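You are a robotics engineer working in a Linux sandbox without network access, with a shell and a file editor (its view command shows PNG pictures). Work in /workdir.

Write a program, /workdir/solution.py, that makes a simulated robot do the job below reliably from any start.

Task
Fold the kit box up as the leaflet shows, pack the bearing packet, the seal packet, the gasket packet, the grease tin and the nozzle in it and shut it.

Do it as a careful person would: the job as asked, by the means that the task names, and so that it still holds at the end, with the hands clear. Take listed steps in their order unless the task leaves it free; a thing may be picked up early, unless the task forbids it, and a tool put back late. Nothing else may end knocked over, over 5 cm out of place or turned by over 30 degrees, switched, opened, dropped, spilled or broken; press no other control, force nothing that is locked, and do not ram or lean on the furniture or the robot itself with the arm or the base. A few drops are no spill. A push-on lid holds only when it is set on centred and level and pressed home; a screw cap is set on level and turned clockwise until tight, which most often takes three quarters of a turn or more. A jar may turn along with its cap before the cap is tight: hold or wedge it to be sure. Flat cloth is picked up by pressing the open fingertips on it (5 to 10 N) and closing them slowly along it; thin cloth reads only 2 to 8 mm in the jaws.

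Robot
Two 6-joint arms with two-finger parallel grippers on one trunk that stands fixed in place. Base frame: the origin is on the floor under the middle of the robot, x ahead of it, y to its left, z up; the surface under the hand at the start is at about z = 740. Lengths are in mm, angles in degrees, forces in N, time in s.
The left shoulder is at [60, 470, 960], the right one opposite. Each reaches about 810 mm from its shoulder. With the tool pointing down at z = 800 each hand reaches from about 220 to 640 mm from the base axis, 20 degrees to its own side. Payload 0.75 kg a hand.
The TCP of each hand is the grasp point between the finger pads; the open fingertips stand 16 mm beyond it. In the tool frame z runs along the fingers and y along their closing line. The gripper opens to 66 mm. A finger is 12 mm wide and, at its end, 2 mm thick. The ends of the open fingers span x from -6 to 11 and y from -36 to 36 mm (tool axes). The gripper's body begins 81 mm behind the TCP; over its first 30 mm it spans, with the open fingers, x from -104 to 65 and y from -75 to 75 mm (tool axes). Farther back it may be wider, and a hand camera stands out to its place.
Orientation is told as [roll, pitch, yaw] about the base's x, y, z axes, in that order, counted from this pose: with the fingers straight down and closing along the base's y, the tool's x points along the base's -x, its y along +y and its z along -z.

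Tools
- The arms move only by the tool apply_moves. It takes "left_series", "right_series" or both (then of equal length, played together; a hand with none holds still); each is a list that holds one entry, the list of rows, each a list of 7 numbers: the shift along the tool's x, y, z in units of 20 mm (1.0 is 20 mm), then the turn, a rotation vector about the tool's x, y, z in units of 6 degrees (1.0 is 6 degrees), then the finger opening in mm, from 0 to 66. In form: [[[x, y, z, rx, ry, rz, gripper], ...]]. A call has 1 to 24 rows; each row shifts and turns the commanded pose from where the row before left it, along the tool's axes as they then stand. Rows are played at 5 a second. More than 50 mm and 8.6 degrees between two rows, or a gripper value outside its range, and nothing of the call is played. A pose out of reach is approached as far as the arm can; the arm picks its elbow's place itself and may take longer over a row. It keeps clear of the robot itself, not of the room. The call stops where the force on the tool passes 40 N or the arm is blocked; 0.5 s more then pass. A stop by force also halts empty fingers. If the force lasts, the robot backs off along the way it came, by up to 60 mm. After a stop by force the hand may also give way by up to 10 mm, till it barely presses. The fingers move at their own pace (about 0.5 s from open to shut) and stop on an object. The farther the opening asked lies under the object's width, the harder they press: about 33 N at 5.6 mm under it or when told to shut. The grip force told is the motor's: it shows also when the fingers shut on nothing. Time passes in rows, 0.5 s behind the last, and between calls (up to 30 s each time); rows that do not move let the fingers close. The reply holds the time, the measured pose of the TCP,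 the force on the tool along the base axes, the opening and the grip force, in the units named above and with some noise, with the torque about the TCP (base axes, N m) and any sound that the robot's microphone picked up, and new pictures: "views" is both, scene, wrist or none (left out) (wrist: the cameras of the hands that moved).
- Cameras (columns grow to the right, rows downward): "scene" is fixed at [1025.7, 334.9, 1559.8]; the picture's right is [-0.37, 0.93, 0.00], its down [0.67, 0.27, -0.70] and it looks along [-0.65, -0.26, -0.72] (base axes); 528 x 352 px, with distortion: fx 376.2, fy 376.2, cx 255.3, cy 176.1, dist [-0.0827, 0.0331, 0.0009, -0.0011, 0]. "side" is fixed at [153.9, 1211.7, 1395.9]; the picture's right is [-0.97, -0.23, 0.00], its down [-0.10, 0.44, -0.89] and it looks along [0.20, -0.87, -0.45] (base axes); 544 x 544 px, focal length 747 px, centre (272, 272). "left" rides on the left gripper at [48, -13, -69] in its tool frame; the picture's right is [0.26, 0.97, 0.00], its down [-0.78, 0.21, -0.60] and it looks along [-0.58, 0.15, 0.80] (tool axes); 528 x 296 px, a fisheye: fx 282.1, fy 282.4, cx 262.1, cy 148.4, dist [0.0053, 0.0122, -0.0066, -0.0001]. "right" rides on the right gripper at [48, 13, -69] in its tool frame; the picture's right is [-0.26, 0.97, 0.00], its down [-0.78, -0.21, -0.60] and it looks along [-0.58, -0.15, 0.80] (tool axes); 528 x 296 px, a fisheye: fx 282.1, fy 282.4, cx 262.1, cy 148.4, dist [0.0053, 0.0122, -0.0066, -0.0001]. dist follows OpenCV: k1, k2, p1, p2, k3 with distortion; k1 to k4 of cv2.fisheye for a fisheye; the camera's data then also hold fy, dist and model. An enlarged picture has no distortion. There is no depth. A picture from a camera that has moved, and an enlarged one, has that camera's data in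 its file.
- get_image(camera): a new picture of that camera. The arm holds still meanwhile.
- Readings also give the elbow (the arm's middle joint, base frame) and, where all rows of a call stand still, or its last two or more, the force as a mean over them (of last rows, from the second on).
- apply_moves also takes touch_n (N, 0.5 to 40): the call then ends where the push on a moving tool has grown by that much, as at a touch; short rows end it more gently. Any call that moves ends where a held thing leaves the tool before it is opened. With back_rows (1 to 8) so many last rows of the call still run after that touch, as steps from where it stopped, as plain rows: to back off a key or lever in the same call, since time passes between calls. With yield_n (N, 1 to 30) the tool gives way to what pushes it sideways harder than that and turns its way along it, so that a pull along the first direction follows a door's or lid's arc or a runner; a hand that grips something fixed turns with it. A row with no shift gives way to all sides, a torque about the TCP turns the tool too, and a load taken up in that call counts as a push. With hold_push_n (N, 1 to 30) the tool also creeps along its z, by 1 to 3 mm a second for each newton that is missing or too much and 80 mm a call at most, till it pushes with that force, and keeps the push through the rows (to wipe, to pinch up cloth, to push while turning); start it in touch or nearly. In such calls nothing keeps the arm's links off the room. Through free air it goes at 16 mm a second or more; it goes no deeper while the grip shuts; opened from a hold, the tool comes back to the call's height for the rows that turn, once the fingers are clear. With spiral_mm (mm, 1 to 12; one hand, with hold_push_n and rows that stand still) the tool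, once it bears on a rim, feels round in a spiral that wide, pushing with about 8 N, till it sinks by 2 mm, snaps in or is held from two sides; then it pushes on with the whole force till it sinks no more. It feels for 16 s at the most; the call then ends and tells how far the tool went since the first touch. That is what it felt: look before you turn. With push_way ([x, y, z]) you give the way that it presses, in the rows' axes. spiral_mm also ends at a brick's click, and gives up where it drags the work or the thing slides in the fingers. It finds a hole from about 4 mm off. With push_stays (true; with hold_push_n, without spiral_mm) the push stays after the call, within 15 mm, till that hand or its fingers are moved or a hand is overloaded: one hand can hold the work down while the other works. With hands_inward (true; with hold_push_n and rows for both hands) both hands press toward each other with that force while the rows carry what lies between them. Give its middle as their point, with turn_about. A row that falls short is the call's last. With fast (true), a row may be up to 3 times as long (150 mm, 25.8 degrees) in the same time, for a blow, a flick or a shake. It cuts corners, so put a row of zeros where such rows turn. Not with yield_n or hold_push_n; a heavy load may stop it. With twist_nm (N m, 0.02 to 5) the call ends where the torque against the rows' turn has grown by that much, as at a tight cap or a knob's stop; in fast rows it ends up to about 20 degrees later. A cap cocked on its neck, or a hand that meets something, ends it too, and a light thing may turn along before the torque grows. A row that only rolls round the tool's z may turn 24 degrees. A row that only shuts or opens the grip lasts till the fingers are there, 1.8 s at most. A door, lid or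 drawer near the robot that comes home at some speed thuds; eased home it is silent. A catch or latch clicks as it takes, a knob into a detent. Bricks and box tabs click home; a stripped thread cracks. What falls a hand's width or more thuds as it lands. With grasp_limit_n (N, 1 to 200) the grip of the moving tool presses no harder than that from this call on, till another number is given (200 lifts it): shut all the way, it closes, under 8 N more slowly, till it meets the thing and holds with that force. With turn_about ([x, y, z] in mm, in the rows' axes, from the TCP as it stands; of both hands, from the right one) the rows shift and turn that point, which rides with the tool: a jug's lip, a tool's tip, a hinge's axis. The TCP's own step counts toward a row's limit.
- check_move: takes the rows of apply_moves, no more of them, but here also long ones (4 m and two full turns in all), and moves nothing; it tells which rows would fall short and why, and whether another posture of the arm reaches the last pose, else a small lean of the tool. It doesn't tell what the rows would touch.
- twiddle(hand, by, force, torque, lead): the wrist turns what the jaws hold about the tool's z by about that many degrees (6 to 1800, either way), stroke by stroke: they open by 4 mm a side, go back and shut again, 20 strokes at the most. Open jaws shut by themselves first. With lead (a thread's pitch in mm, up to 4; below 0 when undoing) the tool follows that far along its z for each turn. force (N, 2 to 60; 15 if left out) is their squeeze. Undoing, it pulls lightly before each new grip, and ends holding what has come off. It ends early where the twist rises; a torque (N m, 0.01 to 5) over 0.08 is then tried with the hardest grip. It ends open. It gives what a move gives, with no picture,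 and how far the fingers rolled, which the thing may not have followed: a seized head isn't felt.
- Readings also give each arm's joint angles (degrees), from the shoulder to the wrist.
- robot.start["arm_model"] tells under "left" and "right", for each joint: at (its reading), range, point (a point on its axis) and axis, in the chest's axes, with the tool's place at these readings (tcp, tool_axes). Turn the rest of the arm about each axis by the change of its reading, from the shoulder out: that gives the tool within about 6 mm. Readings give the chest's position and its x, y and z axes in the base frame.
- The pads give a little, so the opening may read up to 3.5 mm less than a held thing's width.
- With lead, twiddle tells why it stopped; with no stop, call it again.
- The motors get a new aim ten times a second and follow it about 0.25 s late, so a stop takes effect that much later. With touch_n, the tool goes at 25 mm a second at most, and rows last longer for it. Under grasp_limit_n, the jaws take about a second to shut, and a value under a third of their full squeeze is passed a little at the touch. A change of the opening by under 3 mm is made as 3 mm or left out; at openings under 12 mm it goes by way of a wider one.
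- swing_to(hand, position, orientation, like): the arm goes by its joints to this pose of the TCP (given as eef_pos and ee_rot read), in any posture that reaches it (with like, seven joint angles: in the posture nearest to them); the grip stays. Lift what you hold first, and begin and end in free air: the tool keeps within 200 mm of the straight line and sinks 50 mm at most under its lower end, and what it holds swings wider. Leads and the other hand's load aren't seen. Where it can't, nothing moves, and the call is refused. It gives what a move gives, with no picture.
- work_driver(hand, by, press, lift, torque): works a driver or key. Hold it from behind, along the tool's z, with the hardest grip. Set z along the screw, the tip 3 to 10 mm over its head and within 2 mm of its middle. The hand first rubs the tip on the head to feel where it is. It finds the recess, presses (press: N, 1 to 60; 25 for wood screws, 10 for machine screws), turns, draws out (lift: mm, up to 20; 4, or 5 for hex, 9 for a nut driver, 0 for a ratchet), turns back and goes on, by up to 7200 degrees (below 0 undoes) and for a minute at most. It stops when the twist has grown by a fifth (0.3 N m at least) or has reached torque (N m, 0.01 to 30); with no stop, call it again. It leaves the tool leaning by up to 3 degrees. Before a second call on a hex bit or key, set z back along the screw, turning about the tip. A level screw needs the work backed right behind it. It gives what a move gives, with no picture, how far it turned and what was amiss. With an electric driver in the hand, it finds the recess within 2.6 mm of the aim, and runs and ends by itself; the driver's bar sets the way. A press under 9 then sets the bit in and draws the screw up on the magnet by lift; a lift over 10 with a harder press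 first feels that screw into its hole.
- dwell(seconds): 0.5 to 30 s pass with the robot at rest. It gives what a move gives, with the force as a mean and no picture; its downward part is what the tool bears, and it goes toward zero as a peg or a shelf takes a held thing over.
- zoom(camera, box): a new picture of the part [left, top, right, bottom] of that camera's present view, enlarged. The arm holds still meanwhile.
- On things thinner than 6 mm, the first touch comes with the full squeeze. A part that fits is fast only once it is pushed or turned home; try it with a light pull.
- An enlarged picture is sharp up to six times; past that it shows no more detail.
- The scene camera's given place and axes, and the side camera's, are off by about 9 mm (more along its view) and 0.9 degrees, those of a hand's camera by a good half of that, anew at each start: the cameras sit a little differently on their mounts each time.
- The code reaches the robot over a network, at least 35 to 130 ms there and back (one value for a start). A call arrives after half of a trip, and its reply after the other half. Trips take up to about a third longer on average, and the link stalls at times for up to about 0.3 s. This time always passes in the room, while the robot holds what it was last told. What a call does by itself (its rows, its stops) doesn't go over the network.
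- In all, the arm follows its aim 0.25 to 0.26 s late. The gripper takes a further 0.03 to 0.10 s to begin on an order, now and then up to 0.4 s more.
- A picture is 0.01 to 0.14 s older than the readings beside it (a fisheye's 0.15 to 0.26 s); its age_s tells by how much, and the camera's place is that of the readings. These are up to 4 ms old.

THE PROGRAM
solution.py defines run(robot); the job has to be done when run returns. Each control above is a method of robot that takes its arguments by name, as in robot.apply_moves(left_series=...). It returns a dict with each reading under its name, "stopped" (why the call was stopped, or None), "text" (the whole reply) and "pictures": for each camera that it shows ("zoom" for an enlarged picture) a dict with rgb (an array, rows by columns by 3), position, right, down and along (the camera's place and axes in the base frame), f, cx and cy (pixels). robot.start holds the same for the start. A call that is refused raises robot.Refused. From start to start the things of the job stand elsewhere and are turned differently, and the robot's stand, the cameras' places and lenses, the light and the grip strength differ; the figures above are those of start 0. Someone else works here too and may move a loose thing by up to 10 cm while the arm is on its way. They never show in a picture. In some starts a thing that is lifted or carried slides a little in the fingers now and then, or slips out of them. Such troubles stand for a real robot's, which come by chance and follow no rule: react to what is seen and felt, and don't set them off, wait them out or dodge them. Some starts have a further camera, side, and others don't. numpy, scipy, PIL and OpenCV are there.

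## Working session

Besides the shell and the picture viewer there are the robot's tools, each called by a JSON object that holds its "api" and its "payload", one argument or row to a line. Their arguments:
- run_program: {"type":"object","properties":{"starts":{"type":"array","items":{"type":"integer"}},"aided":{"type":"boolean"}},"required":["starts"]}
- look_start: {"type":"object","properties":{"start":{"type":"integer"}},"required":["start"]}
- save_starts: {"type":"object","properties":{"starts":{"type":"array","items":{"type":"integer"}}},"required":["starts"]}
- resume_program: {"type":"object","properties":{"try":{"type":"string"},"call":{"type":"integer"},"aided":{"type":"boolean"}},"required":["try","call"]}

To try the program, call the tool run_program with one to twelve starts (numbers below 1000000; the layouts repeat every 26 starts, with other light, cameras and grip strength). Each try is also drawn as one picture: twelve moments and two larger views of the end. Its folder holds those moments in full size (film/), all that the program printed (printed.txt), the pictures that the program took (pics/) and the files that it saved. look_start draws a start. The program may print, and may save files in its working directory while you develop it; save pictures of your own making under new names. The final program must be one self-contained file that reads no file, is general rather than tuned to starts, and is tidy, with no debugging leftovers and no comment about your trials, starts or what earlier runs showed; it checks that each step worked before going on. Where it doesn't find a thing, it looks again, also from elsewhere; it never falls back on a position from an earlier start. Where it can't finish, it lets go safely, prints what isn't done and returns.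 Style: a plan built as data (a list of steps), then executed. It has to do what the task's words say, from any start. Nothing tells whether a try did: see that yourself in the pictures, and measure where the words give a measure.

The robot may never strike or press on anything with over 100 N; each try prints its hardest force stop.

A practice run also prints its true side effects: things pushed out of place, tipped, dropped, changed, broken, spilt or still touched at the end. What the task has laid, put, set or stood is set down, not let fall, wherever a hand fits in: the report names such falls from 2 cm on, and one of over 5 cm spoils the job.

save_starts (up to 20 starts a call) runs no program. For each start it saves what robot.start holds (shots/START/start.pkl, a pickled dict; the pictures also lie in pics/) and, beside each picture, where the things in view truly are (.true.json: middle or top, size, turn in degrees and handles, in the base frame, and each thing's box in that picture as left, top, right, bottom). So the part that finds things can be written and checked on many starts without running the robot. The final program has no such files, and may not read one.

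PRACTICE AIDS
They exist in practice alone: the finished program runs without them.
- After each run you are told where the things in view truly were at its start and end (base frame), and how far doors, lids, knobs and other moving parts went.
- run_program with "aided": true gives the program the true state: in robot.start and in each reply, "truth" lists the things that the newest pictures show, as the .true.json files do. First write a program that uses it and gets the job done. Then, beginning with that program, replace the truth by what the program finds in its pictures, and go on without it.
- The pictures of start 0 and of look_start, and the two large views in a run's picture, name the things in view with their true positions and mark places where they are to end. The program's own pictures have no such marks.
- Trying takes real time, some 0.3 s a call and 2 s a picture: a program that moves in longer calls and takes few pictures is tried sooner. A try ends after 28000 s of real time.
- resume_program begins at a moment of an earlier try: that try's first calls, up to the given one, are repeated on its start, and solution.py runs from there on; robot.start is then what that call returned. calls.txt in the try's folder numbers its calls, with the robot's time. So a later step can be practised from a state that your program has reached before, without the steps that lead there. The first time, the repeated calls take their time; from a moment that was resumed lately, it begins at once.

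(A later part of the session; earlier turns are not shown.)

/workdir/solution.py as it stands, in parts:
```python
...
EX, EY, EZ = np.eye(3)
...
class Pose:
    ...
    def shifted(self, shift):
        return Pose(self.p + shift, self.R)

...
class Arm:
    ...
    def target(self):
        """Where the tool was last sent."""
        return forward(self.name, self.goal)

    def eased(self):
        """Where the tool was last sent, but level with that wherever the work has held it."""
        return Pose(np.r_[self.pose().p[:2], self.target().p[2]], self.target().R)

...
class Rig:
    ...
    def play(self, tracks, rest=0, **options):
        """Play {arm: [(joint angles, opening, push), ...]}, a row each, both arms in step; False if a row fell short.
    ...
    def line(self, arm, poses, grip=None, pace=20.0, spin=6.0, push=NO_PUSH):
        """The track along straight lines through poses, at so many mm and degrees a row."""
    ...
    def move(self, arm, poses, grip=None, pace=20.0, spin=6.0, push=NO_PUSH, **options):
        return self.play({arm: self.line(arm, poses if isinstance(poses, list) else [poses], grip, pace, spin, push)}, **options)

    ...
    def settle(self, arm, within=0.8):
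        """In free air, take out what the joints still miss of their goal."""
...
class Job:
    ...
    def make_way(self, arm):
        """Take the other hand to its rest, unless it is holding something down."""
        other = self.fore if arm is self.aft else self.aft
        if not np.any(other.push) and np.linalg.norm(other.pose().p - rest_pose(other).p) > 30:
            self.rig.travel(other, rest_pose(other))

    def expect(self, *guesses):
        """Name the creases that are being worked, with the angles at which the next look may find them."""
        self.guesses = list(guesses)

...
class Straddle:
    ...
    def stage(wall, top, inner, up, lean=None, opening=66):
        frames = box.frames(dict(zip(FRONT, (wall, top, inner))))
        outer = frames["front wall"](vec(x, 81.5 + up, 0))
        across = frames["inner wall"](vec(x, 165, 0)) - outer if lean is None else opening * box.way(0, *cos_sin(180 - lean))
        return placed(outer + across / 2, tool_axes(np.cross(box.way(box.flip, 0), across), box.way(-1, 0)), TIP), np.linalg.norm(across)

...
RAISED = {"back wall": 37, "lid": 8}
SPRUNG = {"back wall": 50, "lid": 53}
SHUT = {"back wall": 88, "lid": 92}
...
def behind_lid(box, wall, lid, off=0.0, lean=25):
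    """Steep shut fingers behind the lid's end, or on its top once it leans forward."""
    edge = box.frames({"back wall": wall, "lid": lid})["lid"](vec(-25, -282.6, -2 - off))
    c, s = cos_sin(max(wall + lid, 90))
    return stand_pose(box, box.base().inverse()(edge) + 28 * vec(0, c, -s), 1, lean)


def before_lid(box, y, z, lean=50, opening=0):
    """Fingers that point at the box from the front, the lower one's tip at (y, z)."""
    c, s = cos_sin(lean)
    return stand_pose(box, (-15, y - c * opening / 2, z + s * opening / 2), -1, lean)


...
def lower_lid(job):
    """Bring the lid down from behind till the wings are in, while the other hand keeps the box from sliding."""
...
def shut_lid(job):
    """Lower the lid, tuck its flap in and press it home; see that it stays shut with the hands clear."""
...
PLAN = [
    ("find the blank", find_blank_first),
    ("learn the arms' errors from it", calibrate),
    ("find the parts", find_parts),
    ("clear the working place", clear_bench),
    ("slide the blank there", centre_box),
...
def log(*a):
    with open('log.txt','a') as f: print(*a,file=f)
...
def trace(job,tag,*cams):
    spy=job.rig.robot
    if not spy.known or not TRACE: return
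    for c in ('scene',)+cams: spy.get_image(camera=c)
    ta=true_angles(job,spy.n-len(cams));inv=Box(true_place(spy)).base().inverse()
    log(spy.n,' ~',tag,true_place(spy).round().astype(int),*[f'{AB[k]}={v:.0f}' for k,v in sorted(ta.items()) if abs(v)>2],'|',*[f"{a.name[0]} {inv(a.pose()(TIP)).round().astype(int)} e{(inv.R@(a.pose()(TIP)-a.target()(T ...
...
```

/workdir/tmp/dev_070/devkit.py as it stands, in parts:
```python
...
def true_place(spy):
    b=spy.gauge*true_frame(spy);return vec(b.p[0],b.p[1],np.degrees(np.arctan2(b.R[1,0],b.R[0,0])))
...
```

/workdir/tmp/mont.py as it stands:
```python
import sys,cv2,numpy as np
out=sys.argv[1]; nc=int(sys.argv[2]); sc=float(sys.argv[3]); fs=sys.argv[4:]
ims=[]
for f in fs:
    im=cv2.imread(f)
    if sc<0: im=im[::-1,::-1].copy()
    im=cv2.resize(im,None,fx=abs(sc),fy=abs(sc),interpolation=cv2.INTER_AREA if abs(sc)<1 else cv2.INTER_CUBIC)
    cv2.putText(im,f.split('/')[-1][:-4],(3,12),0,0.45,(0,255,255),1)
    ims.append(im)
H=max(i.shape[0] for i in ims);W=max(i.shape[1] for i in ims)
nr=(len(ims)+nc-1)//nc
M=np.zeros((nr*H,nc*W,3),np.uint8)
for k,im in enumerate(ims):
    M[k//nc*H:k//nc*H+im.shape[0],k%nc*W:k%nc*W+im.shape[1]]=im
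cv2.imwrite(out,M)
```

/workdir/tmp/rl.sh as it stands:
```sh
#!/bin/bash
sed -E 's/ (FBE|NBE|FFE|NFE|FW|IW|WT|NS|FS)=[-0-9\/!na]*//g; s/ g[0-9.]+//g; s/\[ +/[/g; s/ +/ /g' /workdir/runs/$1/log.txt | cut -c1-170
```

```bash
cd /workdir; sed -n 345,389p dev/core.py; sed -n 1,45p dev/box.py
```

```text
        return self.play({arm: self.line(arm, poses if isinstance(poses, list) else [poses], grip, pace, spin, push)}, **options)

    def travel(self, arm, pose, grip=None, rest=0):
        """Go to a pose through free air, by way of higher places where something is between."""
        if arm.lost:
            try:
                self.swing(arm, arm.pose().shifted(15 * EZ))
            except (Failed, self.robot.Refused):
                pass
        grip, points, start = arm.grip if grip is None else float(grip), self.obstacles(), arm.target()
        end, best = arm.solve(pose, np.zeros(6)), (-np.inf, None)
        if end is None:
            raise Failed(f"the {arm.name} hand can't reach {pose.p.round()}")
        for level in min(start.p[2], pose.p[2]) + vec(0, 30, 60, 95, 130, 170):
            a, b = (arm.solve(each.shifted((level - each.p[2]) * EZ), q) if level > each.p[2] else q
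                    for each, q in ((start, arm.goal), (pose, end)))
            if a is not None and b is not None:
                across = self.arc(arm, a, b)
                room = min(min(clearance(each, max(grip, arm.grip), points), each(TIP)[2] - BENCH_Z - 10)
                           for each in (forward(arm.name, q) for q in across))
                if room > best[0]:
                    best = room, ((self.arc(arm, arm.goal, a)[1:] if a is not arm.goal else []) + across
                                  + (self.arc(arm, b, end) if b is not end else []))
                if room > 15:
                    break
        if best[0] < 8: log("   tight travel", arm.name, round(best[0]), start.p, pose.p)  # dev
        arm.trim = np.zeros(6)
        return self.play({arm: [(q, grip, NO_PUSH) for q in best[1]]}, rest)

    def picture(self, arm):
        """A picture of a hand's camera, and where that camera truly is."""
        picture = dict(self.robot.get_image(camera=arm.name)["pictures"][arm.name], cast=arm.cast)
        keep_shot(self, arm, picture)  # dev
        return picture, arm.pose() * arm.mount()

    def settle(self, arm, within=0.8):
        """In free air, take out what the joints still miss of their goal."""
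        for _ in range(3):
            if np.linalg.norm(arm.pose().p - arm.target().p) < within:
                return
            miss = arm.goal - arm.reading - arm.errors[:6] + arm.errors[12:] * arm.side
            goal, arm.goal = arm.goal, arm.goal - miss
            arm.trim += np.where(np.abs(miss) > 0.12, miss, miss * (miss * arm.side > 0))
            arm.goal = np.where(np.abs(miss) > 0.12, arm.goal, goal)
            self.play({arm: [(goal, arm.grip)]}, rest=1)


# ---------------------------------------------------------------- the box

CARD = 3.0
SIDES = {1: "far", -1: "near"}


def both_halves(half):
    return half + [(-x, y) for x, y in half[::-1]]


def panel_table():
    """For each panel: its parent, a point of its crease, the way to its free edge and its outline, all in the flat blank."""
    table = {
        "base": (None, None, None, both_halves([(86.5, 81.5), (86.5, -81.5)])),
        "front wall": ("base", (0, 81.5), (0, 1), both_halves([(87.7, 81.5), (87.7, 128.5)])),
        "wall top": ("front wall", (0, 128.5), (0, 1), both_halves([(83, 128.5), (83, 135.3)])),
        "inner wall": ("wall top", (0, 135.3), (0, 1),
                       both_halves([(83, 135.3), (80.7, 180), (65, 180), (63, 183), (32, 183), (30, 180)])),
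        "back wall": ("base", (0, -81.5), (0, -1), both_halves([(86.5, -81.5), (86.5, -129)])),
        "lid": ("back wall", (0, -129), (0, -1), both_halves([(82.3, -129), (82.3, -282.6)])),
        "lid flap": ("lid", (0, -282.6), (0, -1), both_halves([(77, -282.6), (65.7, -321.5)]))}
    for s, word in SIDES.items():
        for name, parent, (x, y), (dx, dy), outline in [
                ("side", "base", (86.5, 0), (1, 0), [(86.5, 78.6), (133.2, 78.6), (133.2, -78.6), (86.5, -78.6)]),
                ("front ear", word + " side", (110.5, 78.6), (0, 1),
                 [(89.6, 78.6), (89.6, 137.7), (121.5, 137.7), (131.5, 118), (131.5, 78.6)]),
                ("back ear", word + " side", (110.5, -78.6), (0, -1),
                 [(89.6, -78.6), (89.6, -132.7), (121.5, -132.7), (131.5, -113), (131.5, -78.6)]),
                ("wing", "lid", (82.3, -220), (1, 0), [(82.3, -135.5), (90, -137), (100.5, -146.5), (111, -160),
                                                       (121, -178), (121, -260.6), (82.3, -275.3)])]:
            table[f"{word} {name}"] = (parent, (s * x, y), (s * dx, dy), [(s * x, y) for x, y in outline])
    return table


PANELS = panel_table()
FLAPS = list(PANELS)[1:]
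FLAP_WIDTH = {"side": 46.7, "wing": 38.7, "flap": 38.9, "wall": 44.7, "top": 51.5}


class Box:
    """The box as last seen: its place on the bench and the angle of each crease.

    In its own frame x points away from the robot and y to the front wall, whichever way round it lies."""
```

```bash
cd /workdir; cat dev/build.sh; ls runs | tail -20; awk '/RESUMED/{p=1} p' runs/067_start3/log.txt | sed -E 's/(NS|FS|NFE|FFE|NBE|FBE|Nw|Fw|IW)=[-0-9]+ //g; s/ g[0-9.]+//g' | cut -c1-150 | head -20; ls runs/067_start3/pics | tail -5; python3 -c "
import cv2;print(cv2.imread('runs/067_start3/pics/'+sorted(__import__('os').listdir('runs/067_start3/pics'))[-1]).shape)"
```

```text
#!/bin/bash
# usage: build.sh ["python lines appended"]
cd /workdir; cat dev/core.py dev/box.py dev/vision.py dev/track.py dev/parts.py dev/job.py dev/calib.py dev/fold.py dev/pack.py dev/plan.py dev/devkit.py > solution.py; echo "$1" >> solution.py; python3 -m py_compile solution.py
069_start19
069_start20
069_start21
069_start22
069_start23
069_start25
069_start6
069_start8
070_start11
070_start14
070_start16
070_start18
070_start19
070_start20
070_start21
070_start22
070_start23
070_start25
070_start6
070_start8
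RESUMED 064_start3 24
970  ~ half [400   2  -4] FW=91 LID=55 FL=60 WT=85 | l [-12  76  52] e[ 1 -2  1] w0.0 r [-22  19 120] e[ 1 -1 -2] w0.0
976  ~ lowered [400   2  -4] BW=90 FW=89 LID=69 FL=60 WT=85 | l [-13  98  83] e[ 1 -1 -1] w22.5 r [-25  35  94] e[-1  0  0] w0.0
978  ~ touched [400   2  -4] FW=89 LID=76 FL=87 WT=85 | l [-13  73  66] e[ 1 -1  2] w22.5 r [-25  34  93] e[-1 -1 -1] w0.0
980  ~ landed [400   2  -4] FW=90 LID=77 FL=91 WT=85 | l [-13  72  63] e[ 1 -2 -1] w20.2 r [-24  34  92] e[-1 -1 -2] w0.0
982  ~ tucked [400   2  -4] FW=89 LID=76 FL=112 WT=85 | l [-13  70  59] e[ 0  1 -2] w21.6 r [-24  34  92] e[-1 -1 -2] w0.0
984  ~ entered [400   2  -4] FW=90 LID=83 FL=92 WT=85 | l [-12  73  57] e[ 2 -1 -1] w10.4 r [-22  42  75] e[2 1 3] w0.0
987  ~ left [402  64  -5] BW=87 FW=89 LID=87 FL=90 WT=84 | l [-13  62  88] e[-1  1 -2] w12.6 r [-21 -18  75] e[0 3 2] w0.0
991  ~ home [402  67  -5] BW=87 FW=89 LID=95 FL=85 WT=84 | l [-14  62  87] e[-2  4 -4] w13.4 r [-20 -18  60] e[1 3 9] w0.0
1001  ~ wall [396  15  -4] FW=90 LID=95 FL=83 WT=83 | l [-11  64  46] e[-2  1 -5] w0.0
1007 look l [397  16  -3] e [ 0.5 -0.   0.4] 0.92  BW=84/88 LID=103/95! FL=71/84!
   lid 0.88 -3.0
== 25 @1008 106s take the hands clear
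END @1010 109s cpu 6
1071_scene.png
1074_left.json
1074_left.png
1077_left.json
1077_left.png
(296, 528, 3)
```

```bash
cd /workdir
cat > tmp/exp71.py <<'E'
RESUME=("064_start3",24);STOP_AT=25
def shot(job,tag):
    spy=job.rig.robot
    trace(job,tag)
    r=spy.zoom(camera=job.fore.name,box=[195,65,335,155])
    cv2.imwrite(f'z{spy.n}_{tag}.png',r['pictures']['zoom']['rgb'][...,::-1])
    t=spy.known['kit box'];log('        z',t['centre'][2],t.get('tilt'),job.fore.force)
def exp(job):
    rig, box, fore, aft = job.rig, job.box, job.fore, job.aft
    job.make_way(fore);job.expect(SHUT, SPRUNG, RAISED);lower_lid(job);shot(job,'held')
    rig.move(fore, [fore.eased().shifted(up * EZ) for up in (0, 14)], rest=1)
    rig.move(fore, before_lid(box, 106, 66, 58))
    y=76.5
    rig.move(fore, before_lid(box, y + 36, 80, 76, 23), 23, grasp_limit_n=200)
    rig.move(aft, [behind_lid(box, 88, lid, lean=lean) for lid, lean in ((64, 27), (68, 30), (72.5, 33))], pace=10, rest=1)
    rig.move(fore, before_lid(box, y + 24, 72, 76, 23), rest=1)
    rig.settle(fore, 1.5)
    rig.move(fore, [before_lid(box, y + 2, 56, 76, 23), before_lid(box, y, 52.5, 76, 23)], pace=6, push=[box.way(0, -1)] * 2, rest=1)
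    shot(job, "touched")
    rig.move(fore, fore.target(), push=-10 * EZ, rest=2)
    shot(job, "landed")
    rig.move(fore, [before_lid(box, y, 52.5, lean, 23) for lean in np.linspace(72, 60, 4)], push=-10 * EZ, rest=1)
    shot(job, "lean60")
    rig.move(fore, [before_lid(box, y, 52.5, lean, 23) for lean in np.linspace(56, 44, 4)], push=-10 * EZ, rest=2)
    shot(job, "tucked")
    way = np.r_[np.linspace((72.5, 44, 23), (79, 44, 19), 5)[1:], np.linspace((79, 44, 19), (83, 60, 13), 5)[1:]]
    rig.play({fore: rig.line(fore, [before_lid(box, y, 52.5, *stage[1:]) for stage in way], list(way[:, 2]), push=-10 * EZ),
              aft: rig.line(aft, [behind_lid(box, 88, stage[0], lean=33) for stage in way])}, rest=1)
    shot(job, "entered")
    def test(tag):
        here=fore.eased();rig.move(fore,here,rest=1)
        rig.move(fore,here.shifted(12*EZ),pace=6,rest=2);shot(job,tag)
        rig.move(fore,here,pace=6,rest=1)
    test('lift')
    rig.move(fore, before_lid(box, y, 52.5, 60, 13), push=-8 * EZ, rest=1)
    rig.move(fore, [before_lid(box, y, 53+max(lean-66,0)*.15, lean, 13) for lean in np.linspace(62, 80, 6)], push=-8 * EZ, rest=2);shot(job,'flat')
    test('liftflat')
    rig.move(fore, before_lid(box, y, 53, 60, 0), 0, rest=2)
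    rig.move(fore, [before_lid(box, y, 52, lean) for lean in np.linspace(55, 5, 10)], rest=2);shot(job,'steep')
    test('liftsteep')
    rig.move(aft, behind_lid(box, 89, 91, -2), pace=4, push=box.way(0,0,-15), rest=2);shot(job,'pressed')
    here=fore.eased()
    rig.move(fore, here.shifted(box.way(-40,0,0)), pace=5, rest=2);shot(job,'slid')
    here=fore.eased()
    for up in (4,8,12,16,24):
        rig.move(fore, here.shifted(up*EZ), pace=4, rest=2);shot(job,f'up{up}')
    raise SystemExit
def hook(job):
    try: exp(job)
    except SystemExit: PLAN[24]=("nothing",lambda job:0)
HOOKS[24]=hook
shut_lid.__code__=(lambda job:0).__code__
E
dev/build.sh "$(cat tmp/exp71.py)"; tail -3 solution.py
```

```text
    except SystemExit: PLAN[24]=("nothing",lambda job:0)
HOOKS[24]=hook
shut_lid.__code__=(lambda job:0).__code__
```

{"api": "resume_program", "payload": {
  "try": "064_start3",
  "call": 962,
  "aided": true
}}

```text
start 3: the program ran to its end; ended at 2189 s after 75 calls; force stops 0; side effects: none; picture: runs/071_start3/film.png
truly, at the start (base frame, mm): kit box middle [424.0, 19.0, 741.0], turned -178.0 degrees; bearing packet middle [369.0, 285.0, 754.0], turned 129.0 degrees; kit box inside top [424.0, 18.0, 743.0], turned -178.0 degrees; seal packet middle [592.0, 396.0, 753.0], turned -67.0 degrees; gasket packet middle [522.0, 373.0, 749.0], turned -116.0 degrees; grease tin middle [415.0, -393.0, 751.0], turned -133.0 degrees; nozzle middle [500.0, -419.0, 755.0], turned 162.0 degrees; kit box inner wall middle [419.0, 178.0, 741.0], turned to 0.0 degrees (shut 90.0, open 0.0); kit box wall top middle [420.0, 151.0, 741.0], turned to -0.0 degrees (shut 90.0, open 0.0); kit box front wall middle [421.0, 125.0, 741.0], turned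 to -0.0 degrees (shut 90.0, open 0.0); kit box right front ear middle [311.0, 124.0, 741.0], turned to -0.0 degrees (shut 90.0, open 0.0); kit box left front ear middle [531.0, 130.0, 741.0], turned to -0.0 degrees (shut 90.0, open 0.0); kit box right back ear middle [317.0, -88.0, 741.0], turned to 0.0 degrees (shut 90.0, open 0.0); kit box right lid wing middle [330.0, -192.0, 741.0], turned to 0.0 degrees (shut 90.0, open 0.0); kit box right side middle [314.0, 16.0, 741.0], turned to 0.0 degrees (shut 90.0, open 0.0); kit box back wall middle [427.0, -86.0, 741.0], turned to -0.0 degrees (shut 90.0, open 0.0)
truly, at the end (base frame, mm): kit box middle [399.0, 7.0, 741.0], turned 178.0 degrees; bearing packet middle [347.0, 30.0, 757.0], turned 177.0 degrees; kit box inside top [399.0, 5.0, 743.0], turned 178.0 degrees; seal packet middle [406.0, 33.0, 756.0], turned -92.0 degrees; gasket packet middle [450.0, 19.0, 752.0], turned -93.0 degrees; grease tin middle [365.0, -34.0, 754.0], turned -71.0 degrees; nozzle middle [424.0, -34.0, 758.0], turned -110.0 degrees; kit box wall top middle [402.0, 85.0, 790.0], turned to 73.0 degrees (shut 90.0, open 0.0); kit box right front ear middle [345.0, 87.0, 765.0], turned to 89.6 degrees (shut 90.0, open 0.0); kit box inner wall middle [402.0, 81.0, 767.0], turned to 105.8 degrees (shut 90.0, open 0.0); kit box lid flap middle [402.0, 77.0, 763.0], turned to 84.7 degrees (shut 90.0, open 0.0); kit box lid middle [399.0, -1.0, 785.0], turned to 95.0 degrees (shut 90.0, open 0.0); kit box front wall middle [402.0, 88.0, 765.0], turned to 89.7 degrees (shut 90.0, open 0.0); kit box right lid wing middle [316.0, 5.0, 767.0], turned to 88.3 degrees (shut 90.0, open 0.0); kit box right side middle [312.0, 10.0, 765.0], turned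 to 89.6 degrees (shut 90.0, open 0.0); kit box right back ear middle [336.0, -69.0, 765.0], turned to 89.4 degrees (shut 90.0, open 0.0)
truly, parts that move: kit box inner wall turns from 90 (shut) to 0 (open) degrees: 0 at the start, 0 to 105.8 on the way, 105.8 at the end; kit box wall top turns from 90 (shut) to 0 (open) degrees: -0 at the start, -0 to 84.9 on the way, 73 at the end; kit box front wall turns from 90 (shut) to 0 (open) degrees: -0 at the start, -0 to 90.6 on the way, 89.7 at the end; kit box right front ear turns from 90 (shut) to 0 (open) degrees: -0 at the start, -0 to 89.6 on the way, 89.6 at the end; kit box left front ear turns from 90 (shut) to 0 (open) degrees: -0 at the start, -0 to -0 on the way, -0 at the end; kit box right back ear turns from 90 (shut) to 0 (open) degrees: 0 at the start, 0 to 90.8 on the way, 89.4 at the end; kit box right lid wing turns from 90 (shut) to 0 (open) degrees: 0 at the start, 0 to 88.5 on the way, 88.3 at the end; kit box right side turns from 90 (shut) to 0 (open) degrees: 0 at the start, 0 to 89.6 on the way, 89.6 at the end
The box is folded, packed and shut.
```

```bash
cd /workdir; sed -E 's/(NS|FS|NFE|FFE|NBE|FBE|Nw|Fw)=[-0-9]+ //g; s/ g[0-9.]+//g' runs/071_start3/log.txt | cut -c1-150; ls runs/071_start3/z*; python3 tmp/mont.py tmp/m.png 3 0.8 $(ls runs/071_start3/z* | sort -t z -k2 -n | head -12)
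```

```text
RESUMED 064_start3 24
970  ~ half [400   2  -4] FW=91 IW=94 LID=55 FL=60 WT=85 | l [-11  76  52] e[ 2 -2  1] w0.0 r [-22  18 121] e[ 1 -2 -1] w0.0
971  ~ held [400   2  -4] FW=91 IW=94 LID=55 FL=60 WT=85 | l [-11  76  52] e[ 2 -2  1] w0.0 r [-22  18 121] e[ 1 -2 -1] w0.0
        z 741.0 0 [-5.1  5.2 11.4]
979  ~ touched [400   2  -4] FW=89 IW=94 LID=76 FL=86 WT=85 | l [-13  73  66] e[ 0 -1  2] w22.5 r [-25  35  93] e[-1 -1 -1] w0.0
        z 741.0 0 [-4.1  3.6  4.3]
982  ~ landed [400   2  -4] FW=90 IW=100 LID=77 FL=90 WT=79 | l [-13  72  63] e[ 0 -2 -1] w20.2 r [-25  34  93] e[-1 -1 -2] w0.0
        z 741.0 0 [-6.3  5.2 17.2]
985  ~ lean60 [401   2  -4] FW=89 IW=99 LID=76 FL=103 WT=80 | l [-15  71  61] e[ 0 -1 -2] w21.1 r [-26  34  92] e[-1 -1 -2] w0.0
        z 741.0 0 [-3.   0.2  6. ]
988  ~ tucked [401   2  -4] FW=89 IW=99 LID=76 FL=112 WT=80 | l [-15  70  59] e[ 0  0 -2] w21.6 r [-26  33  92] e[-1 -2 -2] w0.0
        z 741.0 0 [-2.7  1.8  4.5]
991  ~ entered [401   2  -4] FW=90 IW=99 LID=83 FL=91 WT=82 | l [-13  74  58] e[ 1 -1  0] w11.2 r [-24  42  75] e[1 0 3] w0.0
        z 741.0 0 [ 0.7 -2.7 14.5]
995  ~ lift [400   7  -4] FW=90 IW=99 LID=86 FL=91 WT=80 | l [-13  70  67] e[-1  1 -3] w13.3 r [-24  38  75] e[-1  2  3] w0.0
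        z 747.0 4 [ 4.3 -2.9 -7.3]
1000  ~ flat [404   4  -3] FW=90 IW=102 LID=84 FL=92 WT=77 | l [-13  76  58] e[ 3  2 -3] w11.3 r [-27  42  74] e[-1  2  2] w0.0
        z 741.0 0 [-4.9  3.3 13.6]
1004  ~ liftflat [401   9  -4] FW=90 IW=105 LID=86 FL=91 WT=73 | l [-13  74  68] e[-1  3 -5] w13.4 r [-25  37  75] e[-1  3  3] w0.0
        z 746.0 3 [ 2.9 -1.7 -7.1]
1009  ~ steep [402   4  -4] FW=90 IW=106 LID=83 FL=91 WT=73 | l [-9 86 50] e[ 6 10 -2] w0.0 r [-21  39  74] e[4 0 2] w0.0
        z 741.0 0 [-4.   9.6 -0.4]
1013  ~ liftsteep [402   4  -4] FW=90 IW=106 LID=83 FL=91 WT=73 | l [-11  92  53] e[ -2   6 -11] w0.0 r [-23  42  75] e[2 3 3] w0.0
        z 741.0 0 [  2.2  -3.1 -10.1]
1017  ~ pressed [402   4  -4] FW=90 IW=106 LID=93 FL=87 WT=73 | l [ -9 106  32] e[  0  20 -20] w0.0 r [-22  38  51] e[ 3 -4  0] w0.0
        z 741.0 0 [  1.    2.8 -12.8]
1020  ~ slid [400   6  -3] FW=90 IW=106 LID=94 FL=86 WT=73 | l [-41 124  29] e[  4  19 -23] w0.0 r [-41  46  46] e[-18   6  -5] w0.0
        z 741.0 0 [ 14.4  -7.6 -20.1]
1023  ~ up4 [400   6  -3] FW=90 IW=106 LID=94 FL=85 WT=73 | l [-47 136  34] e[ -7  12 -22] w0.0 r [-41  47  45] e[-19   6  -5] w0.0
        z 741.0 0 [  6.4  -6.  -17.3]
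1026  ~ up8 [400   6  -3] FW=90 IW=106 LID=95 FL=85 WT=73 | l [-47 140  36] e[ -6  15 -24] w0.0 r [-39  46  46] e[-17   5  -5] w0.0
        z 741.0 0 [  1.5  -0.5 -20. ]
1029  ~ up12 [400   6  -3] FW=90 IW=106 LID=95 FL=85 WT=73 | l [-47 140  37] e[ -6  16 -27] w0.0 r [-38  46  46] e[-15   5  -4] w0.0
        z 741.0 0 [  5.3  -4.6 -22.4]
1032  ~ up16 [400   6  -3] FW=90 IW=106 LID=95 FL=85 WT=73 | l [-47 143  38] e[ -7  18 -30] w0.0 r [-37  45  46] e[-14   4  -5] w0.0
        z 741.0 0 [  5.5  -3.  -23.2]
1035  ~ up24 [400   6  -3] FW=90 IW=106 LID=95 FL=85 WT=73 | l [-49 144  40] e[ -8  19 -36] w0.0 r [-37  45  46] e[-14   4  -4] w0.0
        z 741.0 0 [  6.3  -5.9 -25.5]
STOP 25 call 1037
END @1037 111s cpu 1
runs/071_start3/z1001_flat.png
runs/071_start3/z1005_liftflat.png
runs/071_start3/z1010_steep.png
runs/071_start3/z1014_liftsteep.png
runs/071_start3/z1018_pressed.png
runs/071_start3/z1021_slid.png
runs/071_start3/z1024_up4.png
runs/071_start3/z1027_up8.png
runs/071_start3/z1030_up12.png
runs/071_start3/z1033_up16.png
runs/071_start3/z1036_up24.png
runs/071_start3/z972_held.png
runs/071_start3/z980_touched.png
runs/071_start3/z983_landed.png
runs/071_start3/z986_lean60.png
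runs/071_start3/z989_tucked.png
runs/071_start3/z992_entered.png
runs/071_start3/z996_lift.png
```

View /workdir/tmp/m.png

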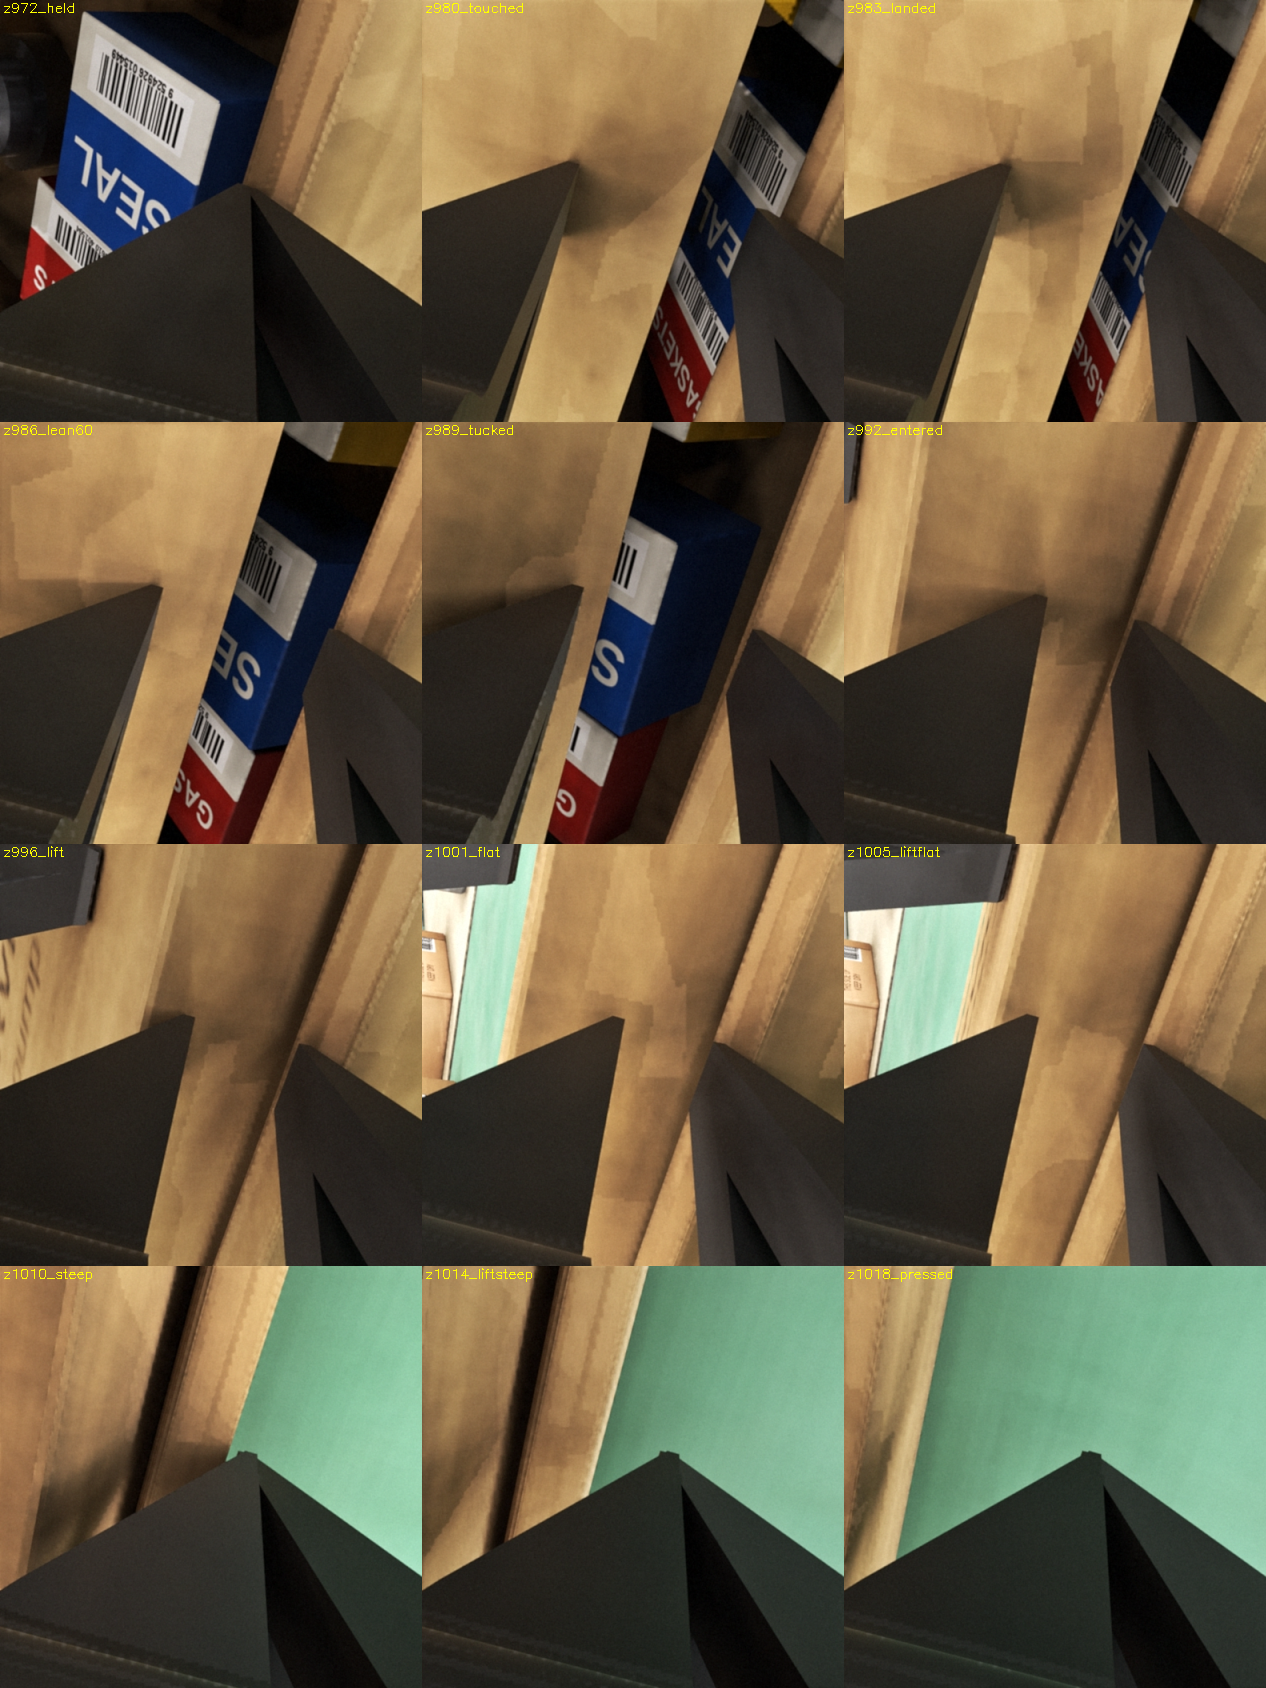

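```bash
cd /workdir
cat > tmp/exp72.py <<'E'
RESUME=("064_start3",24);STOP_AT=25
def shot(job,tag,zoom=True):
    spy=job.rig.robot
    trace(job,tag+f" z{spy.known['kit box']['centre'][2]}")
    if zoom:
        r=spy.zoom(camera=job.fore.name,box=[225,75,335,145])
        cv2.imwrite(f'z{spy.n:04d}_{tag}.png',r['pictures']['zoom']['rgb'][...,::-1])
def exp(job):
    rig, box, fore, aft = job.rig, job.box, job.fore, job.aft
    job.make_way(fore);job.expect(SHUT, SPRUNG, RAISED);lower_lid(job)
    rig.move(fore, [fore.eased().shifted(up * EZ) for up in (0, 14)], rest=1)
    rig.move(fore, before_lid(box, 106, 66, 58))
    for y in (70,67,72,74):
        log('---',y)
        box.place=true_place(rig.robot)
        rig.move(fore, before_lid(box, 112, 80, 76, 23), 23, grasp_limit_n=200)
        rig.move(aft, [behind_lid(box, 88, lid, lean=lean) for lid, lean in ((68, 30), (72.5, 33))], pace=10, rest=1)
        rig.move(fore, before_lid(box, 100, 72, 76, 23), rest=1)
        rig.settle(fore, 1.5)
        rig.move(fore, [before_lid(box, 79, 58, 76, 23), before_lid(box, y, 57, 76, 23)], pace=6, push=[box.way(0, -1)] * 2, rest=1)
        shot(job, f"touched{y}")
        rig.move(fore, before_lid(box, y, 52.5, 76, 23), push=box.way(0,-1,-7), rest=2)
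        shot(job, "landed",False)
        rig.move(fore, [before_lid(box, y, 51.5, lean, 23) for lean in np.linspace(72, 50, 6)], push=box.way(0,-1,-7), rest=2)
        shot(job, "tucked")
        rig.move(fore, before_lid(box, y, 52, 62, 13), 13, push=box.way(0,-1,-7), rest=2)
        shot(job, "entered")
        rig.move(fore,fore.target(),push=box.way(0,-1),rest=1)
        rig.move(fore,fore.target().shifted(10*EZ),push=box.way(0,-1),pace=5,rest=2);shot(job,'lift',False);shot(job,'lift',False)
        if rig.robot.known['kit box']['centre'][2]>743: return
        rig.move(fore,fore.target().shifted(box.way(0,40,10)),pace=8,rest=1);shot(job,'left',False)
HOOKS[24]=exp
shut_lid.__code__=(lambda job:0).__code__
E
dev/build.sh "$(cat tmp/exp72.py)"
```

```text
(no output)
```

{"api": "resume_program", "payload": {
  "try": "064_start3",
  "call": 962,
  "aided": true
}}

```text
start 3: the program ran to its end; ended at 2145 s after 17 calls; force stops 0; side effects: kit box roll is still touched; kit box lid is still touched; picture: runs/072_start3/film.png
truly, at the start (base frame, mm): kit box middle [424.0, 19.0, 741.0], turned -178.0 degrees; bearing packet middle [369.0, 285.0, 754.0], turned 129.0 degrees; kit box inside top [424.0, 18.0, 743.0], turned -178.0 degrees; seal packet middle [592.0, 396.0, 753.0], turned -67.0 degrees; gasket packet middle [522.0, 373.0, 749.0], turned -116.0 degrees; grease tin middle [415.0, -393.0, 751.0], turned -133.0 degrees; nozzle middle [500.0, -419.0, 755.0], turned 162.0 degrees; kit box inner wall middle [419.0, 178.0, 741.0], turned to 0.0 degrees (shut 90.0, open 0.0); kit box wall top middle [420.0, 151.0, 741.0], turned to -0.0 degrees (shut 90.0, open 0.0); kit box front wall middle [421.0, 125.0, 741.0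], turned to -0.0 degrees (shut 90.0, open 0.0); kit box right front ear middle [311.0, 124.0, 741.0], turned to -0.0 degrees (shut 90.0, open 0.0); kit box left front ear middle [531.0, 130.0, 741.0], turned to -0.0 degrees (shut 90.0, open 0.0); kit box right back ear middle [317.0, -88.0, 741.0], turned to 0.0 degrees (shut 90.0, open 0.0); kit box right lid wing middle [330.0, -192.0, 741.0], turned to 0.0 degrees (shut 90.0, open 0.0); kit box right side middle [314.0, 16.0, 741.0], turned to 0.0 degrees (shut 90.0, open 0.0); kit box back wall middle [427.0, -86.0, 741.0], turned to -0.0 degrees (shut 90.0, open 0.0)
truly, at the end (base frame, mm): kit box middle [422.0, 53.0, 744.0], turned -179.0 degrees; bearing packet middle [369.0, 72.0, 761.0], turned -180.0 degrees; kit box inside top [422.0, 51.0, 746.0], turned -179.0 degrees; seal packet middle [428.0, 78.0, 760.0], turned -89.0 degrees; gasket packet middle [472.0, 66.0, 755.0], turned -90.0 degrees; grease tin middle [390.0, 9.0, 755.0], turned -68.0 degrees; nozzle middle [449.0, 12.0, 759.0], turned -106.0 degrees; kit box wall top middle [421.0, 129.0, 795.0], turned to 71.1 degrees (shut 90.0, open 0.0); kit box lid middle [422.0, 38.0, 823.0], turned to 64.4 degrees (shut 90.0, open 0.0); kit box lid flap middle [421.0, 121.0, 846.0], turned to 66.4 degrees (shut 90.0, open 0.0); kit box inner wall middle [421.0, 127.0, 773.0], turned to 107.6 degrees (shut 90.0, open 0.0); kit box front wall middle [421.0, 134.0, 771.0], turned to 89.9 degrees (shut 90.0, open 0.0); kit box right lid wing middle [340.0, 49.0, 809.0], turned to 88.5 degrees (shut 90.0, open 0.0); kit box right side middle [335.0, 51.0, 768.0], turned to 89.0 degrees (shut 90.0, open 0.0); kit box back wall middle [423.0, -29.0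, 765.0], turned to 90.6 degrees (shut 90.0, open 0.0); kit box right back ear middle [362.0, -25.0, 766.0], turned to 92.9 degrees (shut 90.0, open 0.0)
truly, parts that move: kit box inner wall turns from 90 (shut) to 0 (open) degrees: 0 at the start, 0 to 107.9 on the way, 107.6 at the end; kit box wall top turns from 90 (shut) to 0 (open) degrees: -0 at the start, -0 to 84.9 on the way, 71.1 at the end; kit box front wall turns from 90 (shut) to 0 (open) degrees: -0 at the start, -0 to 90.6 on the way, 89.9 at the end; kit box right front ear turns from 90 (shut) to 0 (open) degrees: -0 at the start, -0 to -0 on the way, -0 at the end; kit box left front ear turns from 90 (shut) to 0 (open) degrees: -0 at the start, -0 to -0 on the way, -0 at the end; kit box right back ear turns from 90 (shut) to 0 (open) degrees: 0 at the start, 0 to 92.9 on the way, 92.9 at the end; kit box right lid wing turns from 90 (shut) to 0 (open) degrees: 0 at the start, 0 to 88.5 on the way, 88.5 at the end; kit box right side turns from 90 (shut) to 0 (open) degrees: 0 at the start, 0 to 89.1 on the way, 89 at the end
EXCEPTION
```

```bash
cd /workdir; sed -E 's/(NS|FS|NFE|FFE|NBE|FBE|Nw|Fw)=[-0-9]+ //g; s/ g[0-9.]+//g' runs/072_start3/log.txt | cut -c1-150; python3 tmp/mont.py tmp/m.png 3 0.6 $(ls runs/072_start3/z* | head -12)
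```

```text
RESUMED 064_start3 24
970  ~ half [400   1  -4] FW=91 IW=94 LID=55 FL=60 WT=85 | l [-12  77  52] e[ 2 -2  1] w0.0 r [-22  19 121] e[ 1 -2 -1] w0.0
--- 70
   !! 979 stopped in row 8 (left hand): the arm was blocked (hand on something outside); the commanded pose is now the measured on
Traceback (most recent call last):
  File "solution.py", line 2382, in run
    try: real_run(spy)
         ~~~~~~~~^^^^^
  File "solution.py", line 2295, in run
    if skip_step(job, number): continue  # dev
       ~~~~~~~~~^^^^^^^^^^^^^
  File "solution.py", line 2372, in skip_step
    if number==RESUME[1]: restore(job,f'/workdir/runs/{RESUME[0]}/ck{number}.pkl');log('RESUMED',*RESUME);HOOKS.get(number,lambda job:0)(job)
                                                                                                          ~~~~~~~~~~~~~~~~~~~~~~~~~~~~~~^^^^^
  File "solution.py", line 2405, in exp
    rig.move(fore, [before_lid(box, 79, 58, 76, 23), before_lid(box, y, 57, 76, 23)], pace=6, push=[box.way(0, -1)] * 2, rest=1)
    ~~~~~~~~^^^^^^^^^^^^^^^^^^^^^^^^^^^^^^^^^^^^^^^^^^^^^^^^^^^^^^^^^^^^^^^^^^^^^^^^^^^^^^^^^^^^^^^^^^^^^^^^^^^^^^^^^^^^^^^^^^^^
  File "solution.py", line 345, in move
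    return self.play({arm: self.line(arm, poses if isinstance(poses, list) else [poses], grip, pace, spin, push)}, **options)
           ~~~~~~~~~^^^^^^^^^^^^^^^^^^^^^^^^^^^^^^^^^^^^^^^^^^^^^^^^^^^^^^^^^^^^^^^^^^^^^^^^^^^^^^^^^^^^^^^^^^^^^^^^^^^^^^^^^
  File "solution.py", line 312, in play
    raise Stopped(stop)
<run_path>.Stopped: stopped in row 8 (left hand): the arm was blocked (hand on something outside); the commanded pose is now the measured one

END @979 40s cpu 1ls: cannot access 'runs/072_start3/z*': No such file or directory
Traceback (most recent call last):
  File "/workdir/tmp/mont.py", line 10, in <module>
    H=max(i.shape[0] for i in ims);W=max(i.shape[1] for i in ims)
ValueError: max() iterable argument is empty
```

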